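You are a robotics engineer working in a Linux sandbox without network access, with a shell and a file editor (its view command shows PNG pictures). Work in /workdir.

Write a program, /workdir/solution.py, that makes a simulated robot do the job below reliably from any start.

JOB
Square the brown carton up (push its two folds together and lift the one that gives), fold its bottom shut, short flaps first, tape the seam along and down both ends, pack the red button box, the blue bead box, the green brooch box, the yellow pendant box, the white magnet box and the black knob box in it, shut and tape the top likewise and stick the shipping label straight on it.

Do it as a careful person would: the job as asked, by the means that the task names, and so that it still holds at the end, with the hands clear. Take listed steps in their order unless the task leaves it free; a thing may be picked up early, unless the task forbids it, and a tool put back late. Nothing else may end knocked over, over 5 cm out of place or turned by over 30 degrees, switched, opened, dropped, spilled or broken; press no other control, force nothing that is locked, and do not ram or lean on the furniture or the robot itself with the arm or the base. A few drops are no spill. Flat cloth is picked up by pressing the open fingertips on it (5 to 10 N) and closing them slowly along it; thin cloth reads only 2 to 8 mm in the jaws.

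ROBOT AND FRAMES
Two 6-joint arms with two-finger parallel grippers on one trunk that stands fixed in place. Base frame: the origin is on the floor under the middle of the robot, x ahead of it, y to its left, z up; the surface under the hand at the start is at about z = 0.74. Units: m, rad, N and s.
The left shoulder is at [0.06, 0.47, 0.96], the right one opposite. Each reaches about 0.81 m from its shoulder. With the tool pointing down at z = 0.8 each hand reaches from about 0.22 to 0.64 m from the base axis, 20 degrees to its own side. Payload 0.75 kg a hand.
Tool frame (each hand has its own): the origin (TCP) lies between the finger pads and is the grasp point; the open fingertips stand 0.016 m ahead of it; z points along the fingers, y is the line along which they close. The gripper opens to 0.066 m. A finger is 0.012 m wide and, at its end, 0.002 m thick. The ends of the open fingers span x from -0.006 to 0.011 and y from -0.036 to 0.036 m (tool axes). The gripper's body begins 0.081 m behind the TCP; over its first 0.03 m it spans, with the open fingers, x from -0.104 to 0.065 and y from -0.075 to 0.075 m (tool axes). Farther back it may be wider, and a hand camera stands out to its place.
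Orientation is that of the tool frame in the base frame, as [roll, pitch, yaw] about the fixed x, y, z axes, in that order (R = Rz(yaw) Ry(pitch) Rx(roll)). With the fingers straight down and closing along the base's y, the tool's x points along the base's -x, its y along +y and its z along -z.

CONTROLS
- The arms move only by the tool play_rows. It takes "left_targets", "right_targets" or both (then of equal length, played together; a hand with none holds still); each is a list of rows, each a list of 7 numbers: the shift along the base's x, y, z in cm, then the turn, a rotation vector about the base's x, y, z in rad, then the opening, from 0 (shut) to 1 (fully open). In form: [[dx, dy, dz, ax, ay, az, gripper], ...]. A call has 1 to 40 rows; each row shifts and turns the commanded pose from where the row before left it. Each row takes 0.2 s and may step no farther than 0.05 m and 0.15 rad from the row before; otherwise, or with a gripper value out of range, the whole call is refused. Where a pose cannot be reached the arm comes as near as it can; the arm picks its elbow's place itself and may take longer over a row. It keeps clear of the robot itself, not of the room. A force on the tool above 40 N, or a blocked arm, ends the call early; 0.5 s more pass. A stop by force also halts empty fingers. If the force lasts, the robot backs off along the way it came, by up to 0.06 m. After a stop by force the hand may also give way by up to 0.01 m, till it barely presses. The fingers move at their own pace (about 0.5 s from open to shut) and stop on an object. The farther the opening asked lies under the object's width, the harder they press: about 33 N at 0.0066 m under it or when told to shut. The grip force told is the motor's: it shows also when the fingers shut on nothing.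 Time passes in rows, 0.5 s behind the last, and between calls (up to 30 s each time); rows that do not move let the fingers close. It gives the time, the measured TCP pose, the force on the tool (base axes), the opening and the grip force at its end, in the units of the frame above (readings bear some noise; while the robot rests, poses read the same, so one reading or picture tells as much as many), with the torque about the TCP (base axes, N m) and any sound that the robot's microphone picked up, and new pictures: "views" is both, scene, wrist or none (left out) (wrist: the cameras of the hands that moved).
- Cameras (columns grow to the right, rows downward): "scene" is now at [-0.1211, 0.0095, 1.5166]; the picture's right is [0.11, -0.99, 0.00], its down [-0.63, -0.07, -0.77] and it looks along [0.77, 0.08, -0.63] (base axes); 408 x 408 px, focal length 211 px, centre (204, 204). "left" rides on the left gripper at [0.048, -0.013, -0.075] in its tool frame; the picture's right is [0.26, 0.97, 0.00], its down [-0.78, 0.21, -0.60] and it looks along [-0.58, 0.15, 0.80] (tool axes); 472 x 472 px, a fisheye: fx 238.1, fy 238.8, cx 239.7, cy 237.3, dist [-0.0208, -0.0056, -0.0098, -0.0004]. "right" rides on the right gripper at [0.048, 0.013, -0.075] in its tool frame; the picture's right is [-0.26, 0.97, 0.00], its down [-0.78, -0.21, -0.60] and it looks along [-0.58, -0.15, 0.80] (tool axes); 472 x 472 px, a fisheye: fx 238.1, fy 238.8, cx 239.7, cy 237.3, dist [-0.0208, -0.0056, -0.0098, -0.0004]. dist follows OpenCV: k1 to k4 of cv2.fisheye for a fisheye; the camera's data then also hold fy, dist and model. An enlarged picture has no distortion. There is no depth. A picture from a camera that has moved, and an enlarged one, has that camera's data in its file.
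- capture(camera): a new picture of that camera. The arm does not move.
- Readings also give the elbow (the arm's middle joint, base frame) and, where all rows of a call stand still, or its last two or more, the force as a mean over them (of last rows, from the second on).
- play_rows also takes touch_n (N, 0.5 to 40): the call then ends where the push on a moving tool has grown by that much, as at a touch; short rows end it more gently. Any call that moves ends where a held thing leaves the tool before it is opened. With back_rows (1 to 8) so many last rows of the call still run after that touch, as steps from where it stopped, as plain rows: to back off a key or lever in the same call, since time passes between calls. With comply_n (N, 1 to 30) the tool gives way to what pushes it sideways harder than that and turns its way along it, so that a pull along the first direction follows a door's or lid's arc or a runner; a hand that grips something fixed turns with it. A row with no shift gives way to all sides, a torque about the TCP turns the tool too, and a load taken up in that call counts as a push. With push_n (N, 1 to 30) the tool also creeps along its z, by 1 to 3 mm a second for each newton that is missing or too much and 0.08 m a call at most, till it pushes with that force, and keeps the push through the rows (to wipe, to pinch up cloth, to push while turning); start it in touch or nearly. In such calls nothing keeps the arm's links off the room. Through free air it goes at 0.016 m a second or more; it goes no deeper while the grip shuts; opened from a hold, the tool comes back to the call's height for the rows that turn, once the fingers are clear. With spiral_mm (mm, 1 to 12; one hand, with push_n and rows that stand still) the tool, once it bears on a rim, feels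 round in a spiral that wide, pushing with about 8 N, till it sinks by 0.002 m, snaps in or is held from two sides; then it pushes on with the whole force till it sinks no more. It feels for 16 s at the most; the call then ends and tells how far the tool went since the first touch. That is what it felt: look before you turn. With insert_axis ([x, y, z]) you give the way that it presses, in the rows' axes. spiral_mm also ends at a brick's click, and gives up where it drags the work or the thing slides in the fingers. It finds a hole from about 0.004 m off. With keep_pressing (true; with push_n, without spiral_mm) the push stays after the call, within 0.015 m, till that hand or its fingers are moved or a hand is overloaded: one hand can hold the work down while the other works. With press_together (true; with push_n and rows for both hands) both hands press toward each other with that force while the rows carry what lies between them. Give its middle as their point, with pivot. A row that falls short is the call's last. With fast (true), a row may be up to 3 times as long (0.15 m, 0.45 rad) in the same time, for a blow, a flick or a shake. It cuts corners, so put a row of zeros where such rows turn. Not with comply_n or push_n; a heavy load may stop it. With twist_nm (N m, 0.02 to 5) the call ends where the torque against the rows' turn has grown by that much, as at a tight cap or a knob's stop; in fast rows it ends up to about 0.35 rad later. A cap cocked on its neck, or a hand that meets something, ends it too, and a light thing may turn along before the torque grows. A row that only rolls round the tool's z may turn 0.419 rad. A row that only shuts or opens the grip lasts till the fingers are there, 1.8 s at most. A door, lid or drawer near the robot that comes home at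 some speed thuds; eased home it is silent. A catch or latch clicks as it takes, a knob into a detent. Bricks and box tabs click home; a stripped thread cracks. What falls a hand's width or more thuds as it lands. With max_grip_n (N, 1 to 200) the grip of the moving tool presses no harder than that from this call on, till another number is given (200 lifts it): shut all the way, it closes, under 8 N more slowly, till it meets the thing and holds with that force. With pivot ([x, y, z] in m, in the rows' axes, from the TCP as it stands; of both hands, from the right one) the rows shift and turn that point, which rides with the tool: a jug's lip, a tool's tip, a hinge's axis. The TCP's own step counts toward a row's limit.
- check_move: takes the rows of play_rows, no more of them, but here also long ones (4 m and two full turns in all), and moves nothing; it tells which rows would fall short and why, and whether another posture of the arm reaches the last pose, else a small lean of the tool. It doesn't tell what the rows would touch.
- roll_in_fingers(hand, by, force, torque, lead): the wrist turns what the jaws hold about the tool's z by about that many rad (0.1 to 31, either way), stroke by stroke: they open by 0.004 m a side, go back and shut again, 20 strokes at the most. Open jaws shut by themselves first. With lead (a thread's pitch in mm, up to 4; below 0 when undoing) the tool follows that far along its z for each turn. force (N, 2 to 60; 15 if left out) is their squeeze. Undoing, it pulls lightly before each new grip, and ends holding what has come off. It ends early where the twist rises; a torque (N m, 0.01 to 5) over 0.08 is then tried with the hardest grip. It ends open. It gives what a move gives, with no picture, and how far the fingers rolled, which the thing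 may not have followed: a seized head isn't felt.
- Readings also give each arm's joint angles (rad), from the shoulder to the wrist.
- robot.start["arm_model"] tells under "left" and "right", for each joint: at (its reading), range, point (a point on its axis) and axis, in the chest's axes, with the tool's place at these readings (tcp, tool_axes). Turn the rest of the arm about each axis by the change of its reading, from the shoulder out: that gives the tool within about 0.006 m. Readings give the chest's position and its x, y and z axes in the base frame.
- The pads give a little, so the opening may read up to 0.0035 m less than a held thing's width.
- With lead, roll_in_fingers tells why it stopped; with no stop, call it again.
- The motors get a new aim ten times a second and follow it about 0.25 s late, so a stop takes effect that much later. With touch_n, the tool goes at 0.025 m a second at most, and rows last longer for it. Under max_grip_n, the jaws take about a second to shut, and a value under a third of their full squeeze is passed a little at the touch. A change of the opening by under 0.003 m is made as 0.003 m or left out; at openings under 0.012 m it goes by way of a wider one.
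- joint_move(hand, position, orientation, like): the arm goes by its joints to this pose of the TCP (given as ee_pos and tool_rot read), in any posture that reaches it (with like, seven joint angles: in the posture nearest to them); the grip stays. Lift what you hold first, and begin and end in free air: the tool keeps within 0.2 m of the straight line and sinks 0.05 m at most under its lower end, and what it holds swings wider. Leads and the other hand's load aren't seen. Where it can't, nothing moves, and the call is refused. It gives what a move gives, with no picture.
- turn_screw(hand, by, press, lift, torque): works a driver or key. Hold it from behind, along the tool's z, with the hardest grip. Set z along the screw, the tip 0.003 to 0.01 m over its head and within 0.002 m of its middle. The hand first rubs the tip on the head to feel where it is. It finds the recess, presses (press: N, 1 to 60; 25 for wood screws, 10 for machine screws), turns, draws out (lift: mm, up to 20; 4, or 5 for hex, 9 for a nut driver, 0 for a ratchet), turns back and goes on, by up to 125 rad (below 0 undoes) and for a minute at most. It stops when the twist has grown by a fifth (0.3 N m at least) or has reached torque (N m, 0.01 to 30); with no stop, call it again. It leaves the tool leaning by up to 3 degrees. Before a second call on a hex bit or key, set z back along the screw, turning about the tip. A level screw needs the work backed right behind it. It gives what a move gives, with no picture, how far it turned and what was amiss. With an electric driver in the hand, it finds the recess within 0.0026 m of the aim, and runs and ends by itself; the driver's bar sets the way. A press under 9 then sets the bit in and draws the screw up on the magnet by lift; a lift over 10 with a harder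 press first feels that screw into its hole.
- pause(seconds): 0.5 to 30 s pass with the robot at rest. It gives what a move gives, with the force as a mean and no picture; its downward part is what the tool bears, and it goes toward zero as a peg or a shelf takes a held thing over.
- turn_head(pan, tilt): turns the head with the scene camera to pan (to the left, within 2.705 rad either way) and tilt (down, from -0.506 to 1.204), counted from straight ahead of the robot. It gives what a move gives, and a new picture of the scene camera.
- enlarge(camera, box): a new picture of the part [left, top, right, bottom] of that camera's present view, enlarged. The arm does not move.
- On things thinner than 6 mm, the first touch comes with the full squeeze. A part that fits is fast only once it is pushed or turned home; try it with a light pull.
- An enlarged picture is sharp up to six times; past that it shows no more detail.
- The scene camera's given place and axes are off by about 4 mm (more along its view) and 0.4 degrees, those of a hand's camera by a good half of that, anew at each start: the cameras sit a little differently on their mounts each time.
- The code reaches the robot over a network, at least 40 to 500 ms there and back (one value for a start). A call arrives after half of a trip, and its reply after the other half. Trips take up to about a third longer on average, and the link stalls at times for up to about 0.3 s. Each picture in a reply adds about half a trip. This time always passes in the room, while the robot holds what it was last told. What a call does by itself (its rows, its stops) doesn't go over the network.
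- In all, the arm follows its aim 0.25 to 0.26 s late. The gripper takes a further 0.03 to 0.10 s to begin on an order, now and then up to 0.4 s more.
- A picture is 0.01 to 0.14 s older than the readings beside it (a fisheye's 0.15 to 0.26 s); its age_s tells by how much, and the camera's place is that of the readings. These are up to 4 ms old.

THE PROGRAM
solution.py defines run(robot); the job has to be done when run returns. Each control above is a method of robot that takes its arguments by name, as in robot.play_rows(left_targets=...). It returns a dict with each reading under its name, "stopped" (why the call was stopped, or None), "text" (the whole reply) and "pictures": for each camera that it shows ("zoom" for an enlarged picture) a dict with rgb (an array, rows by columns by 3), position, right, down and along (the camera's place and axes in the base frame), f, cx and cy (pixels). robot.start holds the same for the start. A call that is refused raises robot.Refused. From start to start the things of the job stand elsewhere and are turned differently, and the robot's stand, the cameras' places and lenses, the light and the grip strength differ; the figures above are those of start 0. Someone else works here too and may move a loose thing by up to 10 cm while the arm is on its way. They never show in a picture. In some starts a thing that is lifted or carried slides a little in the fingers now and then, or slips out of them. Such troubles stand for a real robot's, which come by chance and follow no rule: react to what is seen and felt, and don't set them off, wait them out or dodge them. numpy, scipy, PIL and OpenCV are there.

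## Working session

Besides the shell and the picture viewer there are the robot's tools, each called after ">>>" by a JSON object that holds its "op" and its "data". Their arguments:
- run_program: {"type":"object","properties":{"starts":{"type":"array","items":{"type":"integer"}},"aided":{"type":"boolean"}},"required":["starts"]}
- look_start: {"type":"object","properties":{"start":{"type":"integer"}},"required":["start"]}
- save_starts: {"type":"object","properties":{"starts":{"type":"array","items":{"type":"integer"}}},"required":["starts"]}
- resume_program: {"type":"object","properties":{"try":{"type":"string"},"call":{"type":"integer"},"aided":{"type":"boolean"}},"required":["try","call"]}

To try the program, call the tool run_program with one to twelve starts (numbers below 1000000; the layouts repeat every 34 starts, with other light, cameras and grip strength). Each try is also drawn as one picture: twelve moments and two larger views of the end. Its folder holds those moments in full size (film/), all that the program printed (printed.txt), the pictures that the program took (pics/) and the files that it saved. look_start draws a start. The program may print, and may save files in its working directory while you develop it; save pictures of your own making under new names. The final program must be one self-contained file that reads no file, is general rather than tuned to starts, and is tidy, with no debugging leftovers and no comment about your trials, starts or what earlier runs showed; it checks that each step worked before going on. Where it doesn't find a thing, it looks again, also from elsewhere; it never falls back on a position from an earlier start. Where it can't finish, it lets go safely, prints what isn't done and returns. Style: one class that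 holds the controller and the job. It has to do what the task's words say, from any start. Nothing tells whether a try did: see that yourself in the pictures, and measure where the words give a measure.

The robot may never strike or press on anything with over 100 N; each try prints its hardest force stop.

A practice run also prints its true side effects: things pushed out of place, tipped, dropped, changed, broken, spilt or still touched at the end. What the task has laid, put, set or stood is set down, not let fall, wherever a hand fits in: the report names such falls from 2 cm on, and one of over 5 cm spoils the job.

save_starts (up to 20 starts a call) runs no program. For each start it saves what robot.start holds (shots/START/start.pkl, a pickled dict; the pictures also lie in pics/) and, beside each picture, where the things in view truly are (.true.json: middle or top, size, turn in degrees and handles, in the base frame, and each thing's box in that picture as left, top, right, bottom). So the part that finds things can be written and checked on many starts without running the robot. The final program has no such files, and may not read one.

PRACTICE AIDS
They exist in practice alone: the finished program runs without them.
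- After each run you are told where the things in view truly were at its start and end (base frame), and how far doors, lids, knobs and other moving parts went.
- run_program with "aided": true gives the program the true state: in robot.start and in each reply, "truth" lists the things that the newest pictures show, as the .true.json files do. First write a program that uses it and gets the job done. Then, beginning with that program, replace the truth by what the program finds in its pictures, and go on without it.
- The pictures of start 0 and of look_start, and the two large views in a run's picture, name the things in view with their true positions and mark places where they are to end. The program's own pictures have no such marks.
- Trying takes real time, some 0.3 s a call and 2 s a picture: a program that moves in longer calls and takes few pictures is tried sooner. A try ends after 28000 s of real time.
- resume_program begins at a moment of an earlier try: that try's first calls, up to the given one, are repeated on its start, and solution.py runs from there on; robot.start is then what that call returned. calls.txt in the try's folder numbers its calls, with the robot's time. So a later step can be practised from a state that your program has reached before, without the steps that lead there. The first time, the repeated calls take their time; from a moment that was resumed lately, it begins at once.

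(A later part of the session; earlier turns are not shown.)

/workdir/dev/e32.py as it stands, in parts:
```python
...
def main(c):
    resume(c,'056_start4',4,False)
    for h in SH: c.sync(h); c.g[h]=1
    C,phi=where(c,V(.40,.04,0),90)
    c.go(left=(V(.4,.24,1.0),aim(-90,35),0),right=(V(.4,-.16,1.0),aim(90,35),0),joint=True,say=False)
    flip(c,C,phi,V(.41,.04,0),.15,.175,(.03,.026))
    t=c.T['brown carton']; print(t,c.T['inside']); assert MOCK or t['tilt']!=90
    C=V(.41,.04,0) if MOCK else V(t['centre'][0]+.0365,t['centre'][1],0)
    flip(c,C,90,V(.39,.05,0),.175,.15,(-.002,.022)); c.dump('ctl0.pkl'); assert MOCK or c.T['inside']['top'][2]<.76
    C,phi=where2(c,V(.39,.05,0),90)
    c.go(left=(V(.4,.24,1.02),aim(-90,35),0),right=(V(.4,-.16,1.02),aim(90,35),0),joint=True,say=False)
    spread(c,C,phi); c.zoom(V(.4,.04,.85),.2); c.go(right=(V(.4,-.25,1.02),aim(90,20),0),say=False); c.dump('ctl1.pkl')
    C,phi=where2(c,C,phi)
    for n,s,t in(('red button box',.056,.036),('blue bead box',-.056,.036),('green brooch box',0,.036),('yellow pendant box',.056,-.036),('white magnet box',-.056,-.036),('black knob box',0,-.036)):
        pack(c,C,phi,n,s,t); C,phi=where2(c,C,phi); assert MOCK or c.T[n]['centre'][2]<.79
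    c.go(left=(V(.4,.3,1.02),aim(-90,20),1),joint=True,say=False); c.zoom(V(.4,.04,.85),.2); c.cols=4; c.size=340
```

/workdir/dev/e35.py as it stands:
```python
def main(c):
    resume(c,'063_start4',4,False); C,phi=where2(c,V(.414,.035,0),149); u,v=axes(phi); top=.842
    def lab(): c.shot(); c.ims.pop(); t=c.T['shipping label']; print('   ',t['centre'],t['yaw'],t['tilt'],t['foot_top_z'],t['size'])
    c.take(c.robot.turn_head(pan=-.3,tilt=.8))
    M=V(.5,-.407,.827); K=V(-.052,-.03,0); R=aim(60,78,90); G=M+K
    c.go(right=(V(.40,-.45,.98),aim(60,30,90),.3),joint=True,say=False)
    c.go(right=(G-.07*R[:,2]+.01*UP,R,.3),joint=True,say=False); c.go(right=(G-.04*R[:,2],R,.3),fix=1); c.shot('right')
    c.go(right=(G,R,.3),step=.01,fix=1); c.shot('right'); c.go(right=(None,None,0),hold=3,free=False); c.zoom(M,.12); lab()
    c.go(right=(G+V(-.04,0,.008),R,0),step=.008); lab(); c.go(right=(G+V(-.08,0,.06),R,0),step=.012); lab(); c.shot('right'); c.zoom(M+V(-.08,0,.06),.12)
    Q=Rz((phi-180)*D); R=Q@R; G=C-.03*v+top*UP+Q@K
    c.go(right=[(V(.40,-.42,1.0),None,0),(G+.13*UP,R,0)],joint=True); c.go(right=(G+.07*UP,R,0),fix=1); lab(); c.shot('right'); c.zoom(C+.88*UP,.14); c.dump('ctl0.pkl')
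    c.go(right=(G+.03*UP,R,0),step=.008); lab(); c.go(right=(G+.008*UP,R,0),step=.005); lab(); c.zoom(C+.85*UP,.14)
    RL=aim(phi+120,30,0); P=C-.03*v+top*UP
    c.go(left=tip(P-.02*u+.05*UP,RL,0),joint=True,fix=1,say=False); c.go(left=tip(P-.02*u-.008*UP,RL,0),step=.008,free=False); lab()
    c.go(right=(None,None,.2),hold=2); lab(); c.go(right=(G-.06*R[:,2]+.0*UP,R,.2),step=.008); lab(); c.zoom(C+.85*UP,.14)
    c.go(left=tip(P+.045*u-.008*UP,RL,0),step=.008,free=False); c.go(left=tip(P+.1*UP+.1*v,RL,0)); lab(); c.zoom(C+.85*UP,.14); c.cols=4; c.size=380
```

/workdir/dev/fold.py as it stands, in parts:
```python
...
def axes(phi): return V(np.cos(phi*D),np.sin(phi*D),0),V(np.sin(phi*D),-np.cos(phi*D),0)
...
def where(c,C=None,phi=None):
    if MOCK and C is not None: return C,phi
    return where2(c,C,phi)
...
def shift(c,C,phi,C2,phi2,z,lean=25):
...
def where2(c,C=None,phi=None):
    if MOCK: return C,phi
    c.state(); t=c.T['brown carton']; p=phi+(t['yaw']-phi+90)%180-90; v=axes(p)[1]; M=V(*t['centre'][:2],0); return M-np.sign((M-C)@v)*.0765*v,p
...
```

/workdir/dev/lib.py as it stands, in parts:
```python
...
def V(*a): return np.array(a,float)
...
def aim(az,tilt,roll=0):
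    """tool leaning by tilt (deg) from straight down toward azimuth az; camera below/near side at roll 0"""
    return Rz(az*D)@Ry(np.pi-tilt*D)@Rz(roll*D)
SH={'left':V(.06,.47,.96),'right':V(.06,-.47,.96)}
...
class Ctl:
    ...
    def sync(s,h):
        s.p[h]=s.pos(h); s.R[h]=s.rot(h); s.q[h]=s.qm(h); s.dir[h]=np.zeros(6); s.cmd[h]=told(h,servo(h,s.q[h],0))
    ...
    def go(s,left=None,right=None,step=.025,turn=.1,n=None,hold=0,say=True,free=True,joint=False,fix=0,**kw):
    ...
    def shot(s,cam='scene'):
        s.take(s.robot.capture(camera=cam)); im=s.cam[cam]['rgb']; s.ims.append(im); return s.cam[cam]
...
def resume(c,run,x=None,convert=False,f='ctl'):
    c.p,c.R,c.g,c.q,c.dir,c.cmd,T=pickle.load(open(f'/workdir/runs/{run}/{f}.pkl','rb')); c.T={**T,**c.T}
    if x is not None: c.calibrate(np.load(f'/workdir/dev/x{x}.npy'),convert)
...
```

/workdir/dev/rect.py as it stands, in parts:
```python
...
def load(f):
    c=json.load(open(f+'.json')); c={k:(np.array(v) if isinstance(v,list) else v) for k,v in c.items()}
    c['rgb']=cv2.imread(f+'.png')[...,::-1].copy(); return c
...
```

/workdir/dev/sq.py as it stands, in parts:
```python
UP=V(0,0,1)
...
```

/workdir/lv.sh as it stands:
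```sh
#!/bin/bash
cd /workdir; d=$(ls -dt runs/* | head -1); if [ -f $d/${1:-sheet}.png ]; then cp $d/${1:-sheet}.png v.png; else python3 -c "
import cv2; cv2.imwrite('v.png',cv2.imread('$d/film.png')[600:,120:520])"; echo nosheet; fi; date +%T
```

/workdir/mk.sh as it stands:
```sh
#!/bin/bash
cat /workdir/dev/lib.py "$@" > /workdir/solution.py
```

>>> {"op": "resume_program", "data": {"try": "063_start4", "call": 482, "aided": true}}

```text
start 4: the program crashed; ended at 645 s after 19 calls; force stops 2, the hardest at 50 N; side effects: parcel label is still touched; carton back is still touched; carton back top is still touched; picture: runs/064_start4/film.png
truly, at the start (base frame, m): red button box middle [0.395, 0.397, 0.769], turned -87.0 degrees; brown carton inside top [0.423, 0.1, 0.818], turned -90.0 degrees; blue bead box middle [0.395, 0.303, 0.769], turned -94.0 degrees; green brooch box middle [0.485, 0.397, 0.769], turned -89.0 degrees; yellow pendant box middle [0.485, 0.303, 0.769], turned -87.0 degrees; white magnet box middle [0.575, 0.397, 0.769], turned -94.0 degrees; black knob box middle [0.575, 0.303, 0.769], turned -89.0 degrees; shipping label middle [0.5, -0.407, 0.827], turned -90.0 degrees; brown carton back bottom flap middle [0.379, -0.05, 0.751], turned to 0.0 degrees (shut 90.0, open 0.0); brown carton front bottom flap middle [0.379, 0.1, 0.742], turned to 0.0 degrees (shut 90.0, open 0.0); brown carton left bottom flap middle [0.383, 0.13, 0.748], turned to 0.0 degrees (shut 90.0, open 0.0); brown carton back wall middle [0.466, -0.05, 0.751], turned to 178.0 degrees (shut 90.0, open 0.0); brown carton left wall middle [0.465, 0.13, 0.748], turned to 2.0 degrees (shut 90.0, open 0.0); brown carton back top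 flap middle [0.552, -0.05, 0.751], turned to 0.0 degrees (shut 90.0, open 0.0); brown carton front top flap middle [0.552, 0.1, 0.742], turned to 0.0 degrees (shut 90.0, open 0.0); brown carton left top flap middle [0.548, 0.13, 0.748], turned to 0.0 degrees (shut 90.0, open 0.0)
truly, at the end (base frame, m): brown carton middle [0.331, 0.184, 0.821], turned -90.0 degrees; red button box middle [0.282, 0.252, 0.76], turned -90.0 degrees; brown carton inside top [0.288, 0.184, 0.745], turned -90.0 degrees; blue bead box middle [0.282, 0.11, 0.76], turned -90.0 degrees; green brooch box middle [0.284, 0.183, 0.757], turned -90.0 degrees; white magnet box middle [0.238, 0.114, 0.733], turned 180.0 degrees; black knob box middle [0.239, 0.183, 0.73], turned 180.0 degrees; shipping label middle [0.417, -0.41, 0.865], turned -90.0 degrees; label feeder middle [0.527, -0.407, 0.789], turned -90.0 degrees; red tape gun middle [0.449, -0.312, 0.781], turned 16.0 degrees; brown carton front top flap middle [0.268, 0.184, 0.869], turned to 47.2 degrees (shut 90.0, open 0.0); tape board middle [0.505, -0.335, 0.746], turned -90.0 degrees; brown carton front bottom flap middle [0.324, 0.184, 0.76], turned to 90.0 degrees (shut 90.0, open 0.0); brown carton right top flap middle [0.241, 0.115, 0.82], turned to 86.7 degrees (shut 90.0, open 0.0); brown carton left top flap middle [0.242, 0.252, 0.82], turned to 86.9 degrees (shut 90.0, open 0.0); brown carton right wall middle [0.266, 0.076, 0.781], turned to 89.6 degrees (shut 90.0, open 0.0)
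truly, parts that move: brown carton back bottom flap turns from 90 (shut) to 0 (open) degrees: 0 at the start, 0 to 0 on the way, 0 at the end; brown carton front bottom flap turns from 90 (shut) to 0 (open) degrees: 0 at the start, 0 to 90 on the way, 90 at the end; brown carton left bottom flap turns from 90 (shut) to 0 (open) degrees: 0 at the start, 0 to 89.8 on the way, 89.7 at the end; brown carton back wall turns from 90 (shut) to 0 (open) degrees: 178 at the start, 90.2 to 178 on the way, 90.4 at the end; brown carton left wall turns from 90 (shut) to 0 (open) degrees: 2 at the start, 2 to 89.8 on the way, 89.6 at the end; brown carton back top flap turns from 90 (shut) to 0 (open) degrees: 0 at the start, -33.3 to 90 on the way, 44.3 at the end; brown carton front top flap turns from 90 (shut) to 0 (open) degrees: 0 at the start, -32.8 to 90 on the way, 47.2 at the end; brown carton left top flap turns from 90 (shut) to 0 (open) degrees: 0 at the start, 0 to 106.4 on the way, 86.9 at the end
    C[0.331, 0.184, 0.821] yaw-90.0 tilt121 ftf=47 in[0.288, 0.184, 0.745] -90.0 lbf=90 ltf=87 lw=90 rtf=87 rw=90
t637 r[ 428 -471  835] e[0 0 0] r0.5 F[-4  1  3] w18.9/0
t638 r[ 446 -438  826] e[-2 -1 -1] r0.1 F[-5  1  4] w18.9/0
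t639 r[ 448 -437  826] e[ 0  0 -1] r0.4 F[-3  0 -1] w18.9/0
t641 r[ 448 -436  832] e[0 1 5] r1.2 F[-2 -4 -2] w0.4/33
    [0.501, -0.407, 0.83] -90.0 0 [0.827, 0.834] [0.076, 0.114, 0.0]
t643 r[ 409 -437  838] e[1 0 3] r0.7 F[ 4 -2 -6] w0.4/33
    [0.461, -0.408, 0.831] -90.0 10 [0.822, 0.84] [0.076, 0.114, 0.0]
t645 r[ 367 -436  887] e[-1  1  0] r0.4 F[ 3 -2 -6] w0.4/33
    [0.417, -0.409, 0.865] -90.0 24 [0.841, 0.889] [0.076, 0.114, 0.0]
Traceback (most recent call last):
  File "solution.py", line 179, in run
    try: main(c)
         ~~~~^^^
  File "solution.py", line 458, in main
    c.go(right=[(V(.40,-.42,1.0),None,0),(G+.13*UP,R,0)],joint=True); c.go(right=(G+.07*UP,R,0),fix=1); lab(); c.shot('right'); c.zoom(C+.88*UP,.14); c.dump('ctl0.pkl')
    ~~~~^^^^^^^^^^^^^^^^^^^^^^^^^^^^^^^^^^^^^^^^^^^^^^^^^^^^^^^^^^^^
  File "solution.py", line 103, in go
    q1=ik(h,p1,R1,joint=='flip'); assert okq(q1),(h,p1,q1)
                                         ~~~^^^^
AssertionError: ('right', array([0.3475, 0.236 , 0.972 ]), None)
```

```bash
cd /workdir; ./lv.sh
```

```text
16:22:59
```

View /workdir/v.png

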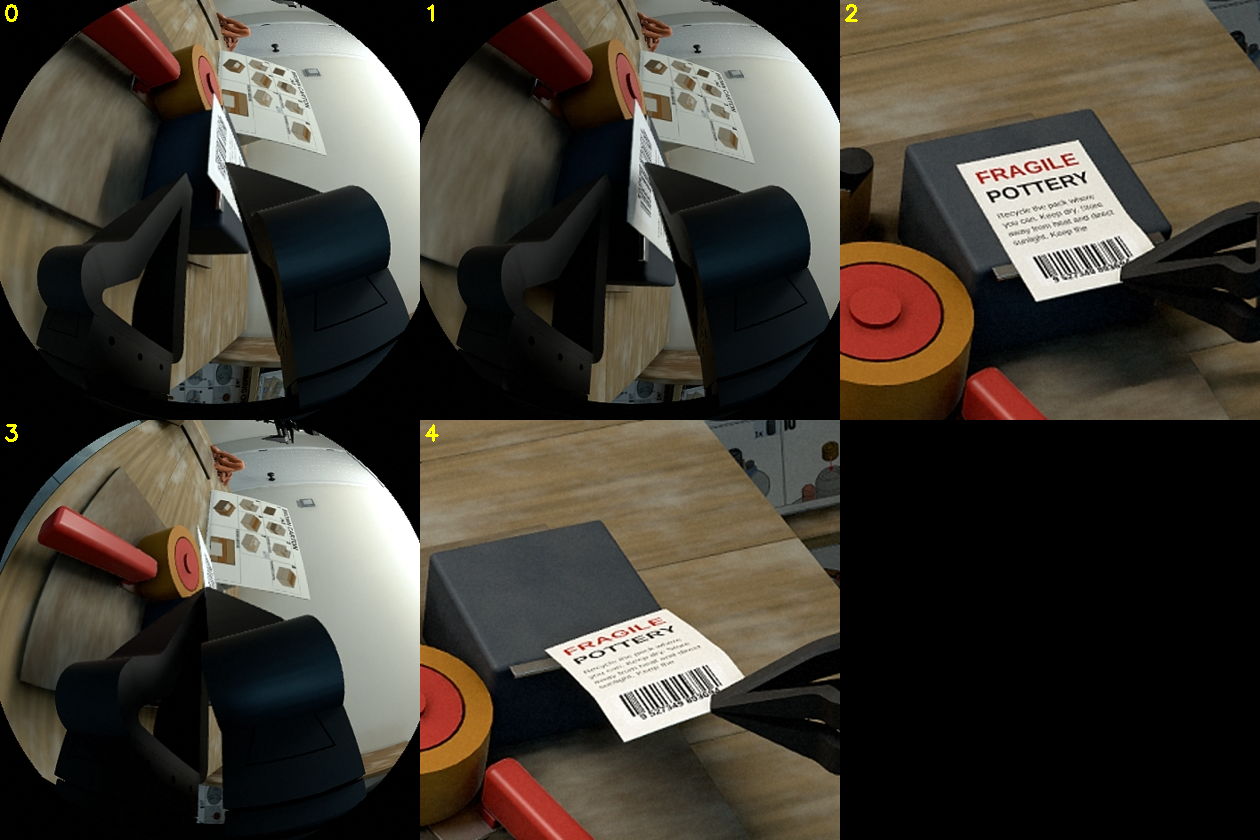

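```bash
cd /workdir
python3 - <<'E'
s=open('/workdir/dev/e35.py').read()
s=s.replace("resume(c,'063_start4',4,False); C,phi=where2(c,V(.414,.035,0),149); u,v=axes(phi); top=.842","""resume(c,'056_start4',4,False)
    for h in SH: c.sync(h); c.g[h]=1
    C,phi=where(c,V(.40,.04,0),90)
    c.go(left=(V(.4,.24,1.0),aim(-90,35),1),right=(V(.4,-.16,1.0),aim(90,35),1),joint=True,say=False)
    shift(c,C,phi,V(.41,.03,0),150,.88); C,phi=where(c,V(.41,.03,0),150); u,v=axes(phi); top=.914
    c.go(left=(V(.4,.28,1.05),aim(-90,25),0),joint=True,say=False)""")
s=s.replace("c.go(right=(G+.03*UP,R,0),step=.008); lab(); c.go(right=(G+.008*UP,R,0),step=.005)","c.go(right=(G+.04*UP-.008*u,R,0),step=.008); lab(); c.go(right=(G+.008*UP,R,0),step=.005)")
s=s.replace("c.go(right=(G+.07*UP,R,0),fix=1)","c.go(right=(G+.07*UP-.01*u,R,0),fix=1)")
s=s.replace(" c.shot('right')\n","\n").replace("; c.shot('right');",";").replace("fix=1);\n","fix=1)\n")
open('/workdir/dev/e35.py','w').write(s)
E
./mk.sh dev/sq.py dev/fold.py dev/e35.py; timeout 100 python3 dev/mock.py 4 056_start4 2>&1 | tail -5
```

```text
WARN ['main:452', 'run:179'] gap 0.023 joint step (np.float64(0.12202157228530863), 'left', np.float64(1.0627531302353002))
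mock ok 61 s 45 calls
```

>>> {"op": "resume_program", "data": {"try": "056_start4", "call": 220, "aided": true}}

```text
start 4: the program ran to its end; ended at 319 s after 48 calls; force stops 0; side effects: none; picture: runs/065_start4/film.png
truly, at the start (base frame, m): red button box middle [0.395, 0.397, 0.769], turned -87.0 degrees; brown carton inside top [0.423, 0.1, 0.818], turned -90.0 degrees; blue bead box middle [0.395, 0.303, 0.769], turned -94.0 degrees; green brooch box middle [0.485, 0.397, 0.769], turned -89.0 degrees; yellow pendant box middle [0.485, 0.303, 0.769], turned -87.0 degrees; white magnet box middle [0.575, 0.397, 0.769], turned -94.0 degrees; black knob box middle [0.575, 0.303, 0.769], turned -89.0 degrees; shipping label middle [0.5, -0.407, 0.827], turned -90.0 degrees; brown carton back bottom flap middle [0.379, -0.05, 0.751], turned to 0.0 degrees (shut 90.0, open 0.0); brown carton front bottom flap middle [0.379, 0.1, 0.742], turned to 0.0 degrees (shut 90.0, open 0.0); brown carton left bottom flap middle [0.383, 0.13, 0.748], turned to 0.0 degrees (shut 90.0, open 0.0); brown carton back wall middle [0.466, -0.05, 0.751], turned to 178.0 degrees (shut 90.0, open 0.0); brown carton left wall middle [0.465, 0.13, 0.748], turned to 2.0 degrees (shut 90.0, open 0.0); brown carton back top flap middle [0.552, -0.05, 0.751], turned to 0.0 degrees (shut 90.0, open 0.0); brown carton front top flap middle [0.552, 0.1, 0.742], turned to 0.0 degrees (shut 90.0, open 0.0); brown carton left top flap middle [0.548, 0.13, 0.748], turned to 0.0 degrees (shut 90.0, open 0.0)
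truly, at the end (base frame, m): brown carton middle [0.316, -0.001, 0.864], turned -28.0 degrees; red button box middle [0.395, 0.397, 0.769], turned -87.0 degrees; brown carton inside top [0.353, 0.066, 0.906], turned -28.0 degrees; blue bead box middle [0.395, 0.303, 0.769], turned -94.0 degrees; green brooch box middle [0.485, 0.397, 0.769], turned -89.0 degrees; yellow pendant box middle [0.485, 0.303, 0.769], turned -87.0 degrees; white magnet box middle [0.575, 0.397, 0.769], turned -94.0 degrees; black knob box middle [0.575, 0.303, 0.769], turned -89.0 degrees; shipping label middle [0.339, 0.034, 0.914], turned -119.0 degrees; brown carton front bottom flap middle [0.334, 0.032, 0.912], turned to 90.3 degrees (shut 90.0, open 0.0); brown carton left bottom flap middle [0.293, 0.099, 0.908], turned to 90.0 degrees (shut 90.0, open 0.0); brown carton back bottom flap middle [0.372, 0.1, 0.912], turned to 90.2 degrees (shut 90.0, open 0.0); brown carton right bottom flap middle [0.413, 0.034, 0.908], turned to 90.0 degrees (shut 90.0, open 0.0); brown carton front top flap middle [0.316, -0.001, 0.778], turned to -0.1 degrees (shut 90.0, open 0.0); brown carton left wall middle [0.259, 0.117, 0.864], turned to 89.7 degrees (shut 90.0, open 0.0); brown carton back wall middle [0.39, 0.134, 0.864], turned to 90.3 degrees (shut 90.0, open 0.0)
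truly, parts that move: brown carton back bottom flap turns from 90 (shut) to 0 (open) degrees: 0 at the start, 0 to 90.3 on the way, 90.2 at the end; brown carton front bottom flap turns from 90 (shut) to 0 (open) degrees: 0 at the start, 0 to 90.3 on the way, 90.3 at the end; brown carton left bottom flap turns from 90 (shut) to 0 (open) degrees: 0 at the start, 0 to 90 on the way, 90 at the end; brown carton back wall turns from 90 (shut) to 0 (open) degrees: 178 at the start, 90.2 to 178 on the way, 90.3 at the end; brown carton left wall turns from 90 (shut) to 0 (open) degrees: 2 at the start, 2 to 89.8 on the way, 89.7 at the end; brown carton back top flap turns from 90 (shut) to 0 (open) degrees: 0 at the start, 0 to 0 on the way, 0 at the end; brown carton front top flap turns from 90 (shut) to 0 (open) degrees: 0 at the start, -2.2 to 0 on the way, -0.1 at the end; brown carton left top flap turns from 90 (shut) to 0 (open) degrees: 0 at the start, 0 to 0 on the way, 0 at the end
    C[0.326, 0.042, 0.864] yaw-90.0 tilt90 bbf=90 bw=90 fbf=90 in[0.403, 0.042, 0.906] -90.0 lbf=90 lw=90 rbf=90 rw=90
t258 l[467 141 896] e[11 15  2] r1.7 F[15  3  1] r[349 -47 894] e[ 0 -5  0] r1.6 F[-10 -20   4]
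    C[0.333, 0.044, 0.864] yaw-87.0 tilt90 bbf=90 bw=90 fbf=90 in[0.41, 0.047, 0.906] -87.0 lbf=90 lw=90 rbf=90 rw=90
t261 l[365 124 895] e[1 6 1] r0.9 F[3 3 2] r[468 -74 894] e[ 13 -16  -1] r2.8 F[ -5 -15   0]
    C[0.382, -0.042, 0.864] yaw-27.0 tilt90 bbf=90 bw=90 fbf=90 in[0.417, 0.026, 0.906] -27.0 lbf=90 lw=90 rbf=90 rw=90
    C[0.373, -0.038, 0.864] yaw-28.0 tilt90 bbf=90 bw=90 fbf=90 in[0.409, 0.029, 0.906] -28.0 lbf=90 ltf=0 lw=90 rbf=90 rw=90
t276 r[ 430 -470  835] e[ 1  1 -1] r0.3 F[-5  2  3] w18.9/0
t278 r[ 448 -437  828] e[0 0 1] r0.3 F[-5  1  4] w18.9/0
t279 r[ 448 -436  830] e[0 1 3] r1.0 F[-8  0 10] w0.7/33
    [0.5, -0.407, 0.829] -90.0 0 [0.826, 0.832] [0.076, 0.114, 0.0]
t281 r[ 409 -439  836] e[ 1 -2  1] r0.4 F[ 4 -1 -6] w0.4/32
    [0.461, -0.409, 0.829] -89.0 11 [0.82, 0.838] [0.076, 0.114, 0.0]
t283 r[ 369 -436  888] e[1 1 1] r0.5 F[ 6 -1 -5] w0.4/33
    [0.418, -0.41, 0.866] -89.0 25 [0.841, 0.891] [0.076, 0.114, 0.0]
t298 r[ 329    3 1043] e[-6  2 -1] r0.2 F[-2 -7  0] w0.4/33
t299 r[347  -3 984] e[4 1 0] r0.4 F[1 2 3] w0.4/33
t300 r[342  -5 985] e[-2 -2  1] r0.4 F[ 3  6 -3] w0.4/33
    [0.398, -0.006, 0.964] -117.0 24 [0.939, 0.988] [0.076, 0.114, 0.0]
t302 r[341  -3 951] e[-1  0 -3] r0.7 F[0 2 3] w0.4/33
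    [0.4, -0.004, 0.933] -117.0 20 [0.914, 0.953] [0.076, 0.114, 0.0]
t304 r[337   1 927] e[2 0 5] r0.9 F[-1 -8  7] w0.0/34
    [0.397, 0.0, 0.921] -118.0 10 [0.914, 0.929] [0.076, 0.114, 0.0]
t310 l[414  -1 933] e[ 2 -3 13] r1.6 F[ 1  0 17] w0.0/26
    [0.397, -0.001, 0.921] -119.0 9 [0.914, 0.929] [0.076, 0.114, 0.0]
t312 r[338   1 933] e[ 3  0 11] r2.0 F[ 1 -2 13] w11.1/0
    [0.399, 0.0, 0.924] -119.0 5 [0.914, 0.934] [0.076, 0.114, 0.0]
t314 r[281 -32 914] e[ -4  -2 -13] r2.3 F[ 1  5 -3] w13.3/0
    [0.394, -0.004, 0.917] -119.0 4 [0.914, 0.92] [0.076, 0.114, 0.0]
t317 l[357  32 932] e[ 2 -1 12] r1.8 F[ 8 -8  5] w0.0/26
t319 l[ 442  102 1024] e[ 0  2 -4] r0.5 F[-8  6 -4] w0.0/26
    [0.339, 0.034, 0.914] -119.0 0 [0.914, 0.914] [0.076, 0.114, 0.0]
```

```bash
cd /workdir; ./lv.sh
```

```text
16:25:44
```

View /workdir/v.png

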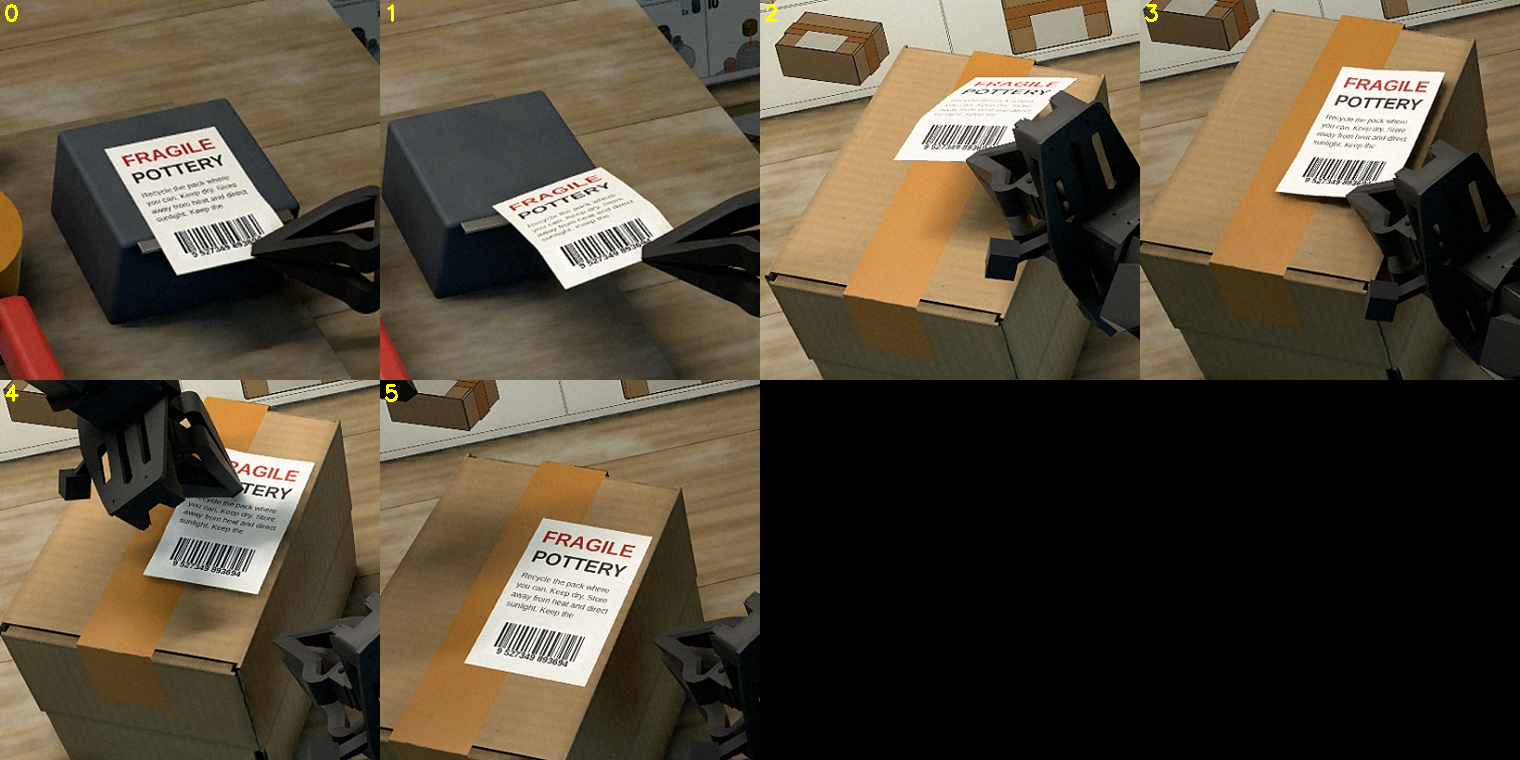

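```bash
cd /workdir
cat dev/e20.py; echo -----; cat dev/calib.py; python3 -c "
import numpy as np
np.set_printoptions(precision=1,suppress=True,linewidth=200)
for n in (2,4,10,14,16):
    x=np.load(f'dev/x{n}.npy'); print(n,x[:6]*1000,x[6:21]*1000,x[21:36]*1000,x[36:]*1000)"
```

```text
VIEWS=[(0.29,0.21,0.93,-120,-20,-90),(0.46,0.18,0.93,-20,-20,-80),(0.49,0.33,0.93,-90,50,140),(0.37,0.36,0.97,-40,60,140),(0.3,0.2,0.94,-80,40,-100),(0.44,0.25,0.95,-150,50,-100),(0.49,0.24,0.95,50,60,-140),(0.46,0.19,0.94,10,60,-130)]
def both(x,y,z,az,lean,roll): return dict(left=(V(x,y,z),aim(az,lean,roll),1),right=(V(x,-y,z),aim(-az,lean,-roll),1))
def main(c):
    out=dict(scene=[],views=[])
    c.go(**both(.24,.5,1.05,0,0,0),joint=True,step=.04,turn=.13,say=False)
    c.take(c.robot.turn_head(pan=0,tilt=.85)); out['head']=c.cam['scene']; c.ims.append(c.cam['scene']['rgb']); out['truth']=dict(c.T)
    for y in (.42,.14,-.14,-.42):
        out['scene'].append(c.zoom(V(.46,y,.745),.2))
    out['truth']=dict(c.T)
    for x in VIEWS:
        r=c.go(**both(*x),joint=True,step=.04,turn=.13,hold=2,say=False,views='wrist')
        if r['stopped']: print(r['stopped'])
        for h in SH: out['views'].append(dict(h=h,q=c.qm(h),pic=r['pictures'][h])); c.ims.append(r['pictures'][h]['rgb'])
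    c.go(**both(.24,.5,1.05,0,0,0),joint=True,step=.04,turn=.13,say=False)
    pickle.dump(out,open('cal.pkl','wb')); c.cols=7; c.size=280
-----
import sys; sys.path.insert(0,'/workdir/dev')
from lib import *
import time
MM=.00125; X0,X1,Y0,Y1=.24,.68,-.6,.6
def grid(z):
    x=X1-MM*np.arange(int((X1-X0)/MM)); y=Y1-MM*np.arange(int((Y1-Y0)/MM))
    return np.stack([*np.meshgrid(x,y,indexing='ij'),np.full((len(x),len(y)),z)],-1)
def cell(rc,z): return np.c_[X1-MM*rc[:,0],Y1-MM*rc[:,1],np.full(len(rc),z)]
def warp(pic,G):
    uv=project(pic,G.reshape(-1,3)).reshape(*G.shape[:2],2).astype(np.float32)-.5
    n=pic['rgb'].shape[0]; ok=(uv>1).all(-1)&(uv<n-2).all(-1)&((G-pic['position'])@pic['along']>0)
    return cv2.remap(np.ascontiguousarray(pic['rgb']),uv[...,0],uv[...,1],cv2.INTER_LINEAR),ok,uv
def axes_of(pic): return np.c_[pic['right'],pic['down'],pic['along']]
def posed(pic,p,A): return {**pic,'position':p,'right':A[:,0],'down':A[:,1],'along':A[:,2]}
def ortho(A): U,_,W=np.linalg.svd(A); return U@W

def band(im):
    g=im.astype(np.float32); return cv2.GaussianBlur(g,(0,0),1.3)-cv2.GaussianBlur(g,(0,0),8)
PRIOR=np.r_[[.005]*3,[.007]*3,np.tile(np.r_[[.015,.01,.01,.04,.02,.02],[.004,.004,.0015],[.002]*3,[.004]*3],2)]
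def scene_pose(pic,x): return pic['position']+x[:3],mat(x[3:6])@axes_of(pic)
def hand_pose(v,x):
    h=v['h']; e=x[6:21] if h=='left' else x[21:36]
    p0,R0=fk(h,v['q'])[:2]; p,R=fk(h,v['q']+e[:6])[:2]; pic=v['pic']
    return p+e[6:9]+R@(R0.T@(pic['position']-p0)+e[9:12]),R@mat(e[12:15])@R0.T@axes_of(pic)
def matches(tiles,views,x,reach):
    rays=[];level=[];obs=[]; k=14
    for z in (.746,.786,.827):
        G=grid(z); M=np.zeros((*G.shape[:2],3),np.float32); seen=np.zeros(G.shape[:2],bool)
        for t in tiles:
            im,ok,_=warp(posed(t,*scene_pose(t,x)),G); ok2=cv2.erode(ok.astype(np.uint8),np.ones((9,9)))>0; M[ok2]=band(im)[ok2]; seen|=ok2
        room=cv2.erode(np.pad(seen[1:-1,1:-1],1).astype(np.uint8),np.ones((2*k+3,2*k+3)))
        C=cv2.goodFeaturesToTrack(M.mean(2),260,.002,12,mask=room,blockSize=11)[:,0,::-1].astype(int)
        first=len(rays); rays+=list((cell(C,z)-scene_pose(tiles[0],x)[0])@mat(x[3:6])); level+=[z]*len(C)
        for j,v in enumerate(views):
            pic=posed(v['pic'],*hand_pose(v,x)); im,ok,_=warp(pic,G); W=np.pad(band(im),((reach,reach),(reach,reach),(0,0)))
            d=G-pic['position']; ok&=(np.linalg.norm(d,axis=2)<2*np.abs(d[...,2]))
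            for i,(r,c) in enumerate(C):
                if not ok[r,c]: continue
                S=cv2.matchTemplate(W[r-k:r+k+1+2*reach,c-k:c+k+1+2*reach],M[r-k:r+k+1,c-k:c+k+1],cv2.TM_CCOEFF_NORMED)
                a,b=np.unravel_index(S.argmax(),S.shape)
                if S[a,b]<.72 or not(0<a<2*reach and 0<b<2*reach): continue
                ca=2*S[a,b]-S[a-1,b]-S[a+1,b]; cb=2*S[a,b]-S[a,b-1]-S[a,b+1]
                if min(ca,cb)<.01: continue
                rc=V(r+a-reach+(S[a+1,b]-S[a-1,b])/2/ca,c+b-reach+(S[a,b+1]-S[a,b-1])/2/cb)
                obs.append((first+i,j,*unit((cell(rc[None],z)[0]-pic['position'])@axes_of(pic))))
    return np.array(rays),np.array(level),np.array(obs)
def adjust(tiles,views,x,rays,level,obs,scales):
    f,j,d=obs[:,0].astype(int),obs[:,1].astype(int),obs[:,2:]; z=level.copy(); n=len(z)
    sz=np.where(level<.76,.005,.002)
    def miss(x,z):
        p=scene_pose(tiles[0],x)[0]; a=rays[f]@mat(x[3:6]).T; A=p+a*((z[f]-p[2])/a[:,2])[:,None]
        poses=[hand_pose(v,x) for v in views]; c=np.array([q[0] for q in poses])[j]; b=np.einsum('nij,nj->ni',np.array([q[1] for q in poses])[j],d)
        return (c+b*((z[f]-c[:,2])/b[:,2])[:,None]-A)[:,:2]
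    for s in scales:
        r=miss(x,z); J=np.stack([(miss(x+1e-5*e,z)-r)/1e-5 for e in np.eye(len(x))],-1); K=(miss(x,z+1e-5)-r)/1e-5
        w=1/(1+(r**2).sum(1)/s**2)**2/max(.0015,s/2)**2
        B=np.zeros((n,len(x))); np.add.at(B,f,np.einsum('n,nij,ni->nj',w,J,K))
        c=np.bincount(f,w*(K*K).sum(1),n)+1/sz**2; g=np.bincount(f,w*(K*r).sum(1),n)+(z-level)/sz**2
        H=np.einsum('n,nij,nik->jk',w,J,J)+np.diag(1/PRIOR**2)-B.T@(B/c[:,None])
        dx=-np.linalg.solve(H,np.einsum('n,nij,ni->j',w,J,r)+x/PRIOR**2-B.T@(g/c)); x=x+dx; z=z-(g+B@dx)/c
    e=np.linalg.norm(miss(x,z),axis=1); good=e<.002
    return x,np.bincount(j[good],minlength=len(views)),good.mean(),np.median(e[good]),z[np.bincount(f[good],minlength=n)>=3]
if __name__=='__main__':
    TRUE={4:([-.95,-.47,.48,3.23,1.12,0],[6.5,3.4,0]),16:([.15,-.07,-.12,-.56,.65,-.46],[1.7,-.6,-.7]),10:([-.61,.13,.03,1.95,.74,-.2],[2.8,1.9,1.2])}
    for s in map(int,sys.argv[1:]):
        d=pickle.load(open(f'runs/039_start{s}/cal.pkl','rb')); x=np.zeros(36); t0=time.time()
        for reach,scales in((20,(.02,.012,.008,.005,.003)),(6,(.004,.003,.002,.0015,.0015))):
            m=matches(d['scene'],d['views'],x,reach); x,cnt,fr,med,z=adjust(d['scene'],d['views'],x,*m,scales)
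            print(s,cnt,f'{fr:.2f} {med*1000:.2f} t{time.time()-t0:.1f}')
        print('  scene',np.round(x[:3]*1000,1),np.round(x[3:6]/D,2),'z',np.histogram(z,np.arange(.733,.76,.002))[0],np.median(z[(z>.77)&(z<.8)]),np.median(z[z>.81]))
        for o in(6,21): print('  ',np.round(x[o:o+6]/D,2),np.round(x[o+6:o+12]*1000,1),np.round(x[o+12:o+15]/D,2))
        if s in TRUE:
            for p,a in(((.45,.2,.76),(-90,15)),((.4,.13,.96),(-90,45)),((.47,.08,.93),(-90,30)),((.45,.35,.78),(0,0)),((.4,.05,.8),(-20,10)),((.45,.05,1.1),(-60,90))):
                q=ik('left',V(*p),aim(*a)); t=fk('left',q+V(*TRUE[s][0])*D)[0]+V(*TRUE[s][1])/1000; print('     raw',np.round((t-p)*1000),'left over',np.round((t-fk('left',q+x[6:12])[0]-x[12:15])*1000,1))
        np.save(f'dev/x{s}.npy',x)
2 [  3.3  -1.6   0.3  -0.4   3.3 -13.8] [ -1.6   5.8  -9.1  46.4 -69.8  26.7  -6.7   1.9  -0.5   4.3  -0.2  -4.1  -0.3  -0.9  -1.2] [-15.7  -4.2   8.1   2.4  27.5 -19.3   4.6  -0.8  -0.1   0.5   0.9   0.2  -4.2   0.3  -0.9] []
4 [ 1.1 -3.7 -3.8  0.3 -3.5  9.6] [-17.2  -8.9   7.   58.5  20.1   7.3   5.    4.1  -0.2  -1.1  -0.1  -0.5  -5.   -4.5  -0.2] [  2.6   2.6  -3.7   0.2 -42.1  24.1  -5.7  -1.7  -0.3   1.    1.2  -0.1   3.5   1.2   0.8] []
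10 [-4.5 -3.2 -2.4 -1.4  4.2 -5.9] [-11.4   1.6   1.1  35.8  14.5 -53.9  -0.2   0.9   1.3   0.3  -2.3   0.6   0.5  -0.9   2.6] [-11.2   7.6  -2.2  21.1  32.3  12.5   3.    1.1   0.1   2.2  -1.5  -1.9  -1.1   2.    0.9] []
14 [ 1.   0.4 -2.2 -0.5 -1.9 -4.3] [-6.1  0.3 -8.1 12.7 -1.5 21.9 -2.3  1.  -0.9  0.7  0.5 -1.4  2.3 -1.7 -1. ] [-11.4  -3.9   2.1  41.  -15.2  49.4   1.6  -1.3  -0.9   0.8  -1.5  -1.2   1.8  -0.8   2.3] []
16 [ 4.1  1.2 -7.2  2.5 -5.1  9.8] [ -3.2   0.2  -3.9  -8.   11.7 -26.3   1.7  -0.5  -0.9   0.4   0.8  -4.    1.1   0.8   0.9] [ -6.3   2.4 -12.6  29.1 -35.4  49.2  -4.4  -0.3  -0.2   1.2  -2.9  -0.    3.3   1.8   2.6] []
```

```bash
cd /workdir; python3 - <<'E'
import cv2,numpy as np
ims=[cv2.imread(f'shots/{i}/pics/000_scene.png') for i in range(20)]
ims=[cv2.resize(i[100:330,20:400],(380,230)) for i in ims]
cv2.imwrite('v.png',np.vstack([np.hstack(ims[i:i+4]) for i in range(0,20,4)]))
E
```

```text
(no output)
```

View /workdir/v.png

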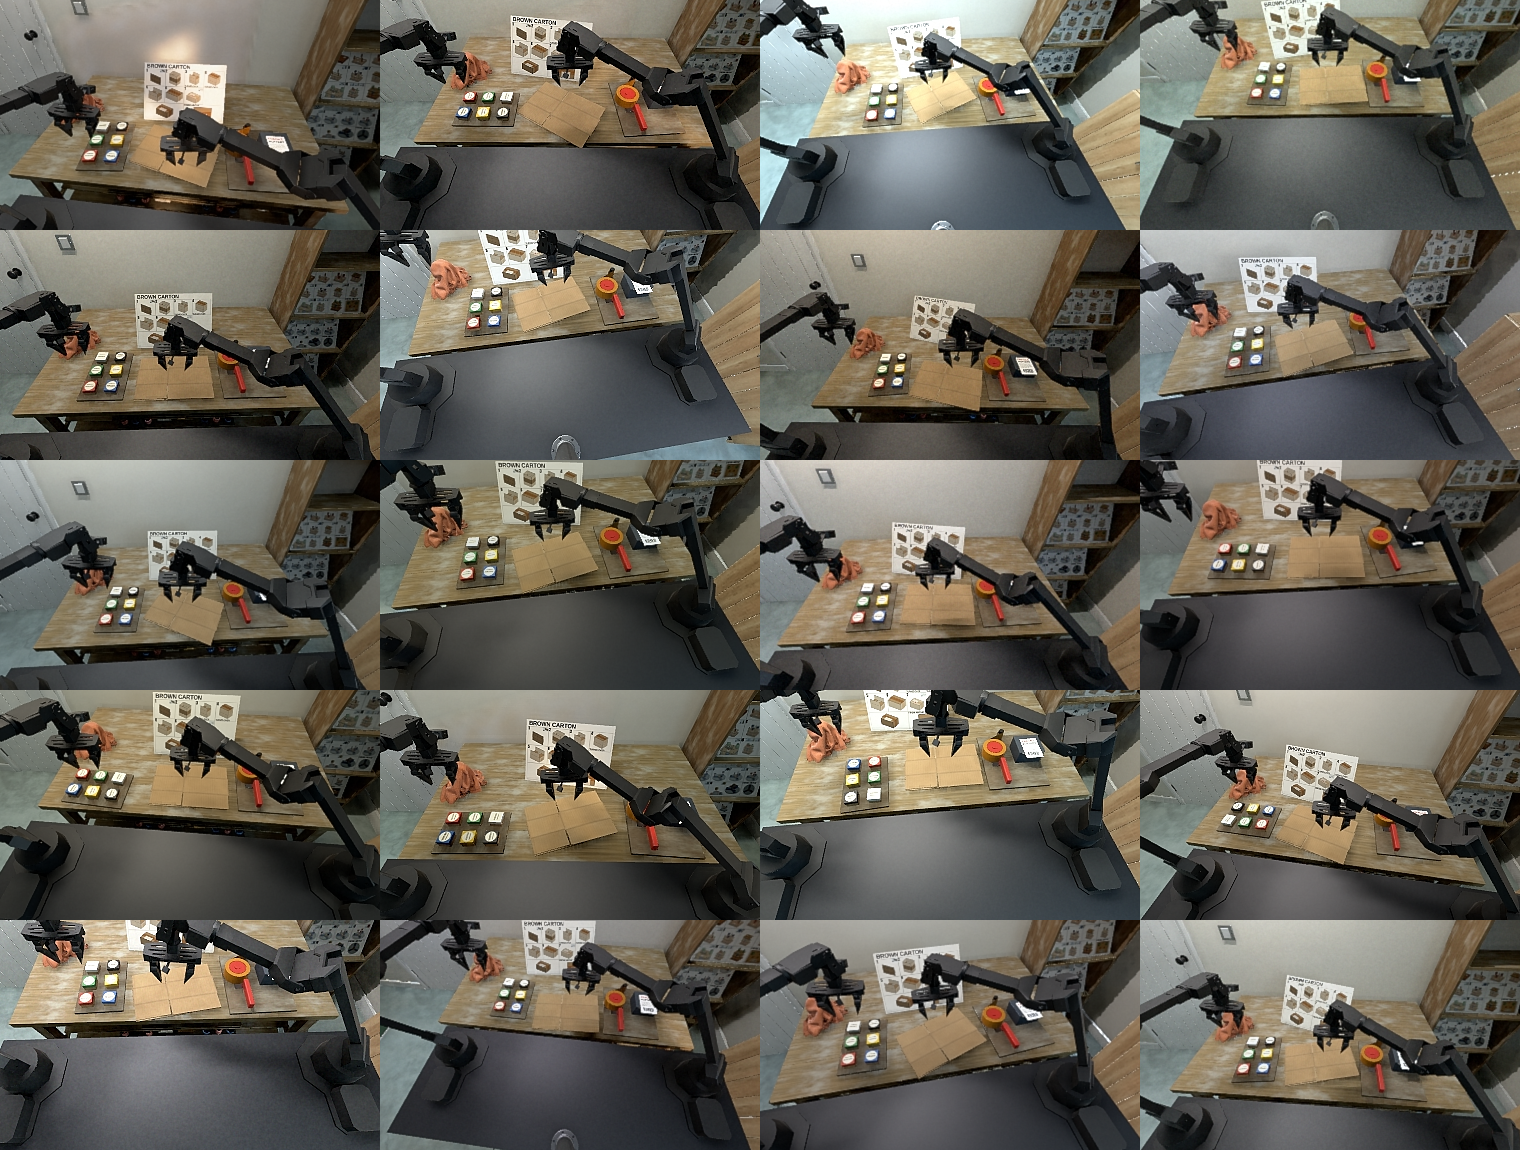

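```bash
cd /workdir; python3 - <<'E'
import pickle,json,numpy as np
for s in range(20):
    st=pickle.load(open(f'shots/{s}/start.pkl','rb')); T={}
    for c in('left','right','scene'):
        for t in json.load(open(f'shots/{s}/pics/000_{c}.true.json'))['things']: T[t['name']]=t
    p=st.get('scene') or st['pictures']['scene']; r=lambda a:np.round(np.array(a)*1000).astype(int).tolist()
    def g(n):
        t=T.get(n); return '-' if t is None else f"{r(t['centre'][:2])}{t['yaw']:.0f}"
    print(s,'cam',r(p['position']),int(p['f']),'C',g('brown carton'),'OB',g('order board'),'TB',g('tape board'),'gun',g('red tape gun'),'lab',g('shipping label'),'leaf',g('carton leaflet'),'z',T['red button box']['centre'][2] if 'red button box' in T else '', 'sh',r(st['arm_model']['left'][1]['point']) if s<1 else '')
print(st.keys()); print(set(T))
E
```

```text
Traceback (most recent call last):
  File "<stdin>", line 9, in <module>
KeyError: 1
```

```bash
cd /workdir; python3 - <<'E'
import pickle,json,numpy as np
for s in range(20):
    st=pickle.load(open(f'shots/{s}/start.pkl','rb')); T={}
    for c in('left','right','scene'):
        for t in json.load(open(f'shots/{s}/pics/000_{c}.true.json'))['things']: T[t['name']]=t
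    p=st.get('scene') or st['pictures']['scene']; r=lambda a:','.join(map(str,np.round(np.array(a)*1000).astype(int).tolist()))
    def g(n):
        t=T.get(n); return '-' if t is None else f"{r(t['centre'][:2])}/{t['yaw']:.0f}"
    print(s,'cam',r(p['position']),int(p['f']),'C',g('brown carton'),'OB',g('order board'),'TB',g('tape board'),'gun',g('red tape gun'),'lab',g('shipping label'),'leaf',g('carton leaflet'),T['red button box']['centre'][2] if 'red button box' in T else '')
print(list(st.keys())); print(set(T)); print({k:(v if k!='rgb' else 0) for k,v in p.items()})
E
```

```text
0 cam -121,10,1517 210 C - OB 487,436/-85 TB - gun 490,-173/3 lab 493,-320/-87 leaf - 0.769
1 cam -131,0,1498 189 C - OB 421,367/180 TB - gun - lab 445,-469/-86 leaf - 0.769
2 cam -135,-6,1494 157 C 409,36/-67 OB - TB - gun - lab 413,-471/-87 leaf - 0.769
3 cam -139,-1,1489 167 C 422,26/-87 OB - TB - gun - lab 435,-449/-91 leaf - 0.769
4 cam -121,-3,1515 192 C - OB - TB - gun - lab 500,-407/-90 leaf - 0.769
5 cam -142,-9,1486 177 C 427,58/-77 OB - TB - gun - lab 428,-473/-89 leaf - 0.769
6 cam -120,0,1518 166 C 447,56/-103 OB 489,299/-85 TB - gun - lab 483,-435/-91 leaf - 0.769
7 cam -132,-12,1499 175 C 381,35/-79 OB - TB - gun - lab 449,-467/-92 leaf - 0.769
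8 cam -120,-4,1518 177 C - OB 490,300/-92 TB - gun - lab 500,-457/-90 leaf - 0.769
9 cam -136,-9,1494 192 C 385,45/-77 OB - TB - gun - lab 431,-476/-89 leaf - 0.769
10 cam -122,-3,1513 177 C - OB - TB - gun - lab 449,-414/-88 leaf - 0.769
11 cam -136,-4,1493 190 C 409,30/-92 OB - TB - gun - lab 450,-476/-84 leaf - 0.769
12 cam -133,6,1497 200 C - OB - TB - gun - lab 500,-407/-90 leaf - 0.769
13 cam -127,1,1504 210 C 387,61/-72 OB - TB - gun - lab 396,-475/-94 leaf - 0.769
14 cam -139,-6,1490 196 C 464,17/-90 OB 398,298/94 TB - gun - lab 466,-467/-90 leaf - 0.769
15 cam -125,12,1510 179 C 420,195/-104 OB 420,490/-1 TB - gun - lab 479,-375/-88 leaf - 0.769
16 cam -141,-2,1487 211 C 428,102/-81 OB 475,345/-88 TB - gun - lab 477,-406/-88 leaf - 0.769
17 cam -139,7,1489 161 C 385,132/-87 OB - TB - gun - lab 428,-361/-91 leaf - 0.769
18 cam -130,-14,1502 198 C 390,-22/-69 OB - TB - gun - lab 449,-525/-85 leaf - 0.769
19 cam -122,6,1513 180 C 439,149/-77 OB - TB - gun 435,-195/-1 lab 428,-343/-91 leaf - 0.769
['stopped', 'text', 'time_s', 'left_ee_pos', 'left_tool_rot', 'left_ft_force', 'left_ft_torque', 'left_grip_width', 'left_grasp_force', 'left_joint angles', 'left_elbow', 'right_ee_pos', 'right_tool_rot', 'right_ft_force', 'right_ft_torque', 'right_grip_width', 'right_grasp_force', 'right_joint angles', 'right_elbow', 'chest position', 'chest axes', 'head pan, tilt', 'pictures', 'arm_model']
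{'red tape gun', 'green brooch box', 'shipping label', 'black knob box', 'red button box', 'white magnet box', 'yellow pendant box', 'brown carton left wall', 'brown carton left bottom flap', 'blue bead box', 'brown carton back top flap', 'brown carton back wall', 'brown carton front bottom flap', 'brown carton', 'brown carton back bottom flap', 'brown carton inside'}
{'position': array([-0.1223,  0.0063,  1.5133]), 'right': array([ 0.0744, -0.9972,  0.    ]), 'down': array([-0.6606, -0.0493, -0.7491]), 'along': array([ 0.747 ,  0.0557, -0.6625]), 'f': 180.4, 'cx': 204.0, 'cy': 204.0, 'age_s': 0.041, 'rgb': 0}
```

```bash
cd /workdir; ls runs/063_start4 runs/063_start4/pics | head -20; ls runs/063_start4/pics | wc -l; cat runs/063_start4/pics/$(ls runs/063_start4/pics | grep zoom | grep json | head -1); for r in runs/*; do n=$(ls $r/pics 2>/dev/null | grep -c 'zoom.png'); [ $n -gt 0 ] && echo -n "$(basename $r):$n "; done; nproc; free -g | head -2
```

```text
runs/063_start4:
calls.txt
ctl.pkl
ctl0.pkl
ctl1.pkl
ctl2.pkl
film
film.png
hang.txt
pics
printed.txt
sheet.png
solution.py

runs/063_start4/pics:
402_zoom.json
402_zoom.png
403_scene.json
403_scene.png
408_scene.json
114
{"position": [-0.1232, -0.0, 1.5111], "right": [-0.0004, -1.0, 0.0], "down": [-0.6814, 0.0003, -0.7319], "along": [0.7319, -0.0003, -0.6814], "f": 861.9, "cx": 246.6, "cy": 76.2, "age_s": 0.023}003_start1:4 005_start4:8 006_start4:4 007_start14:4 007_start4:4 008_start4:5 009_start4:4 011_start4:6 012_start4:4 013_start4:3 015_start4:2 017_start4:6 018_start4:2 019_start4:4 020_start4:4 024_start4:8 027_start4:4 028_start4:2 029_start4:2 030_start4:3 031_start4:6 032_start4:2 033_start4:6 034_start4:8 035_start4:4 036_start4:3 039_start10:4 039_start14:4 039_start16:4 039_start2:4 039_start4:4 040_start4:6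 041_start4:3 042_start4:8 043_start4:2 044_start4:3 045_start4:1 046_start4:3 048_start4:2 049_start4:5 050_start4:3 051_start4:4 052_start4:5 053_start4:4 054_start4:6 055_start4:3 056_start4:3 057_start4:6 058_start4:4 059_start4:6 060_start4:2 061_start4:8 062_start4:4 063_start4:10 064_start4:2 065_start4:6 2
               total        used        free      shared  buff/cache   available
Mem:               3           0           3           0           0           3
```

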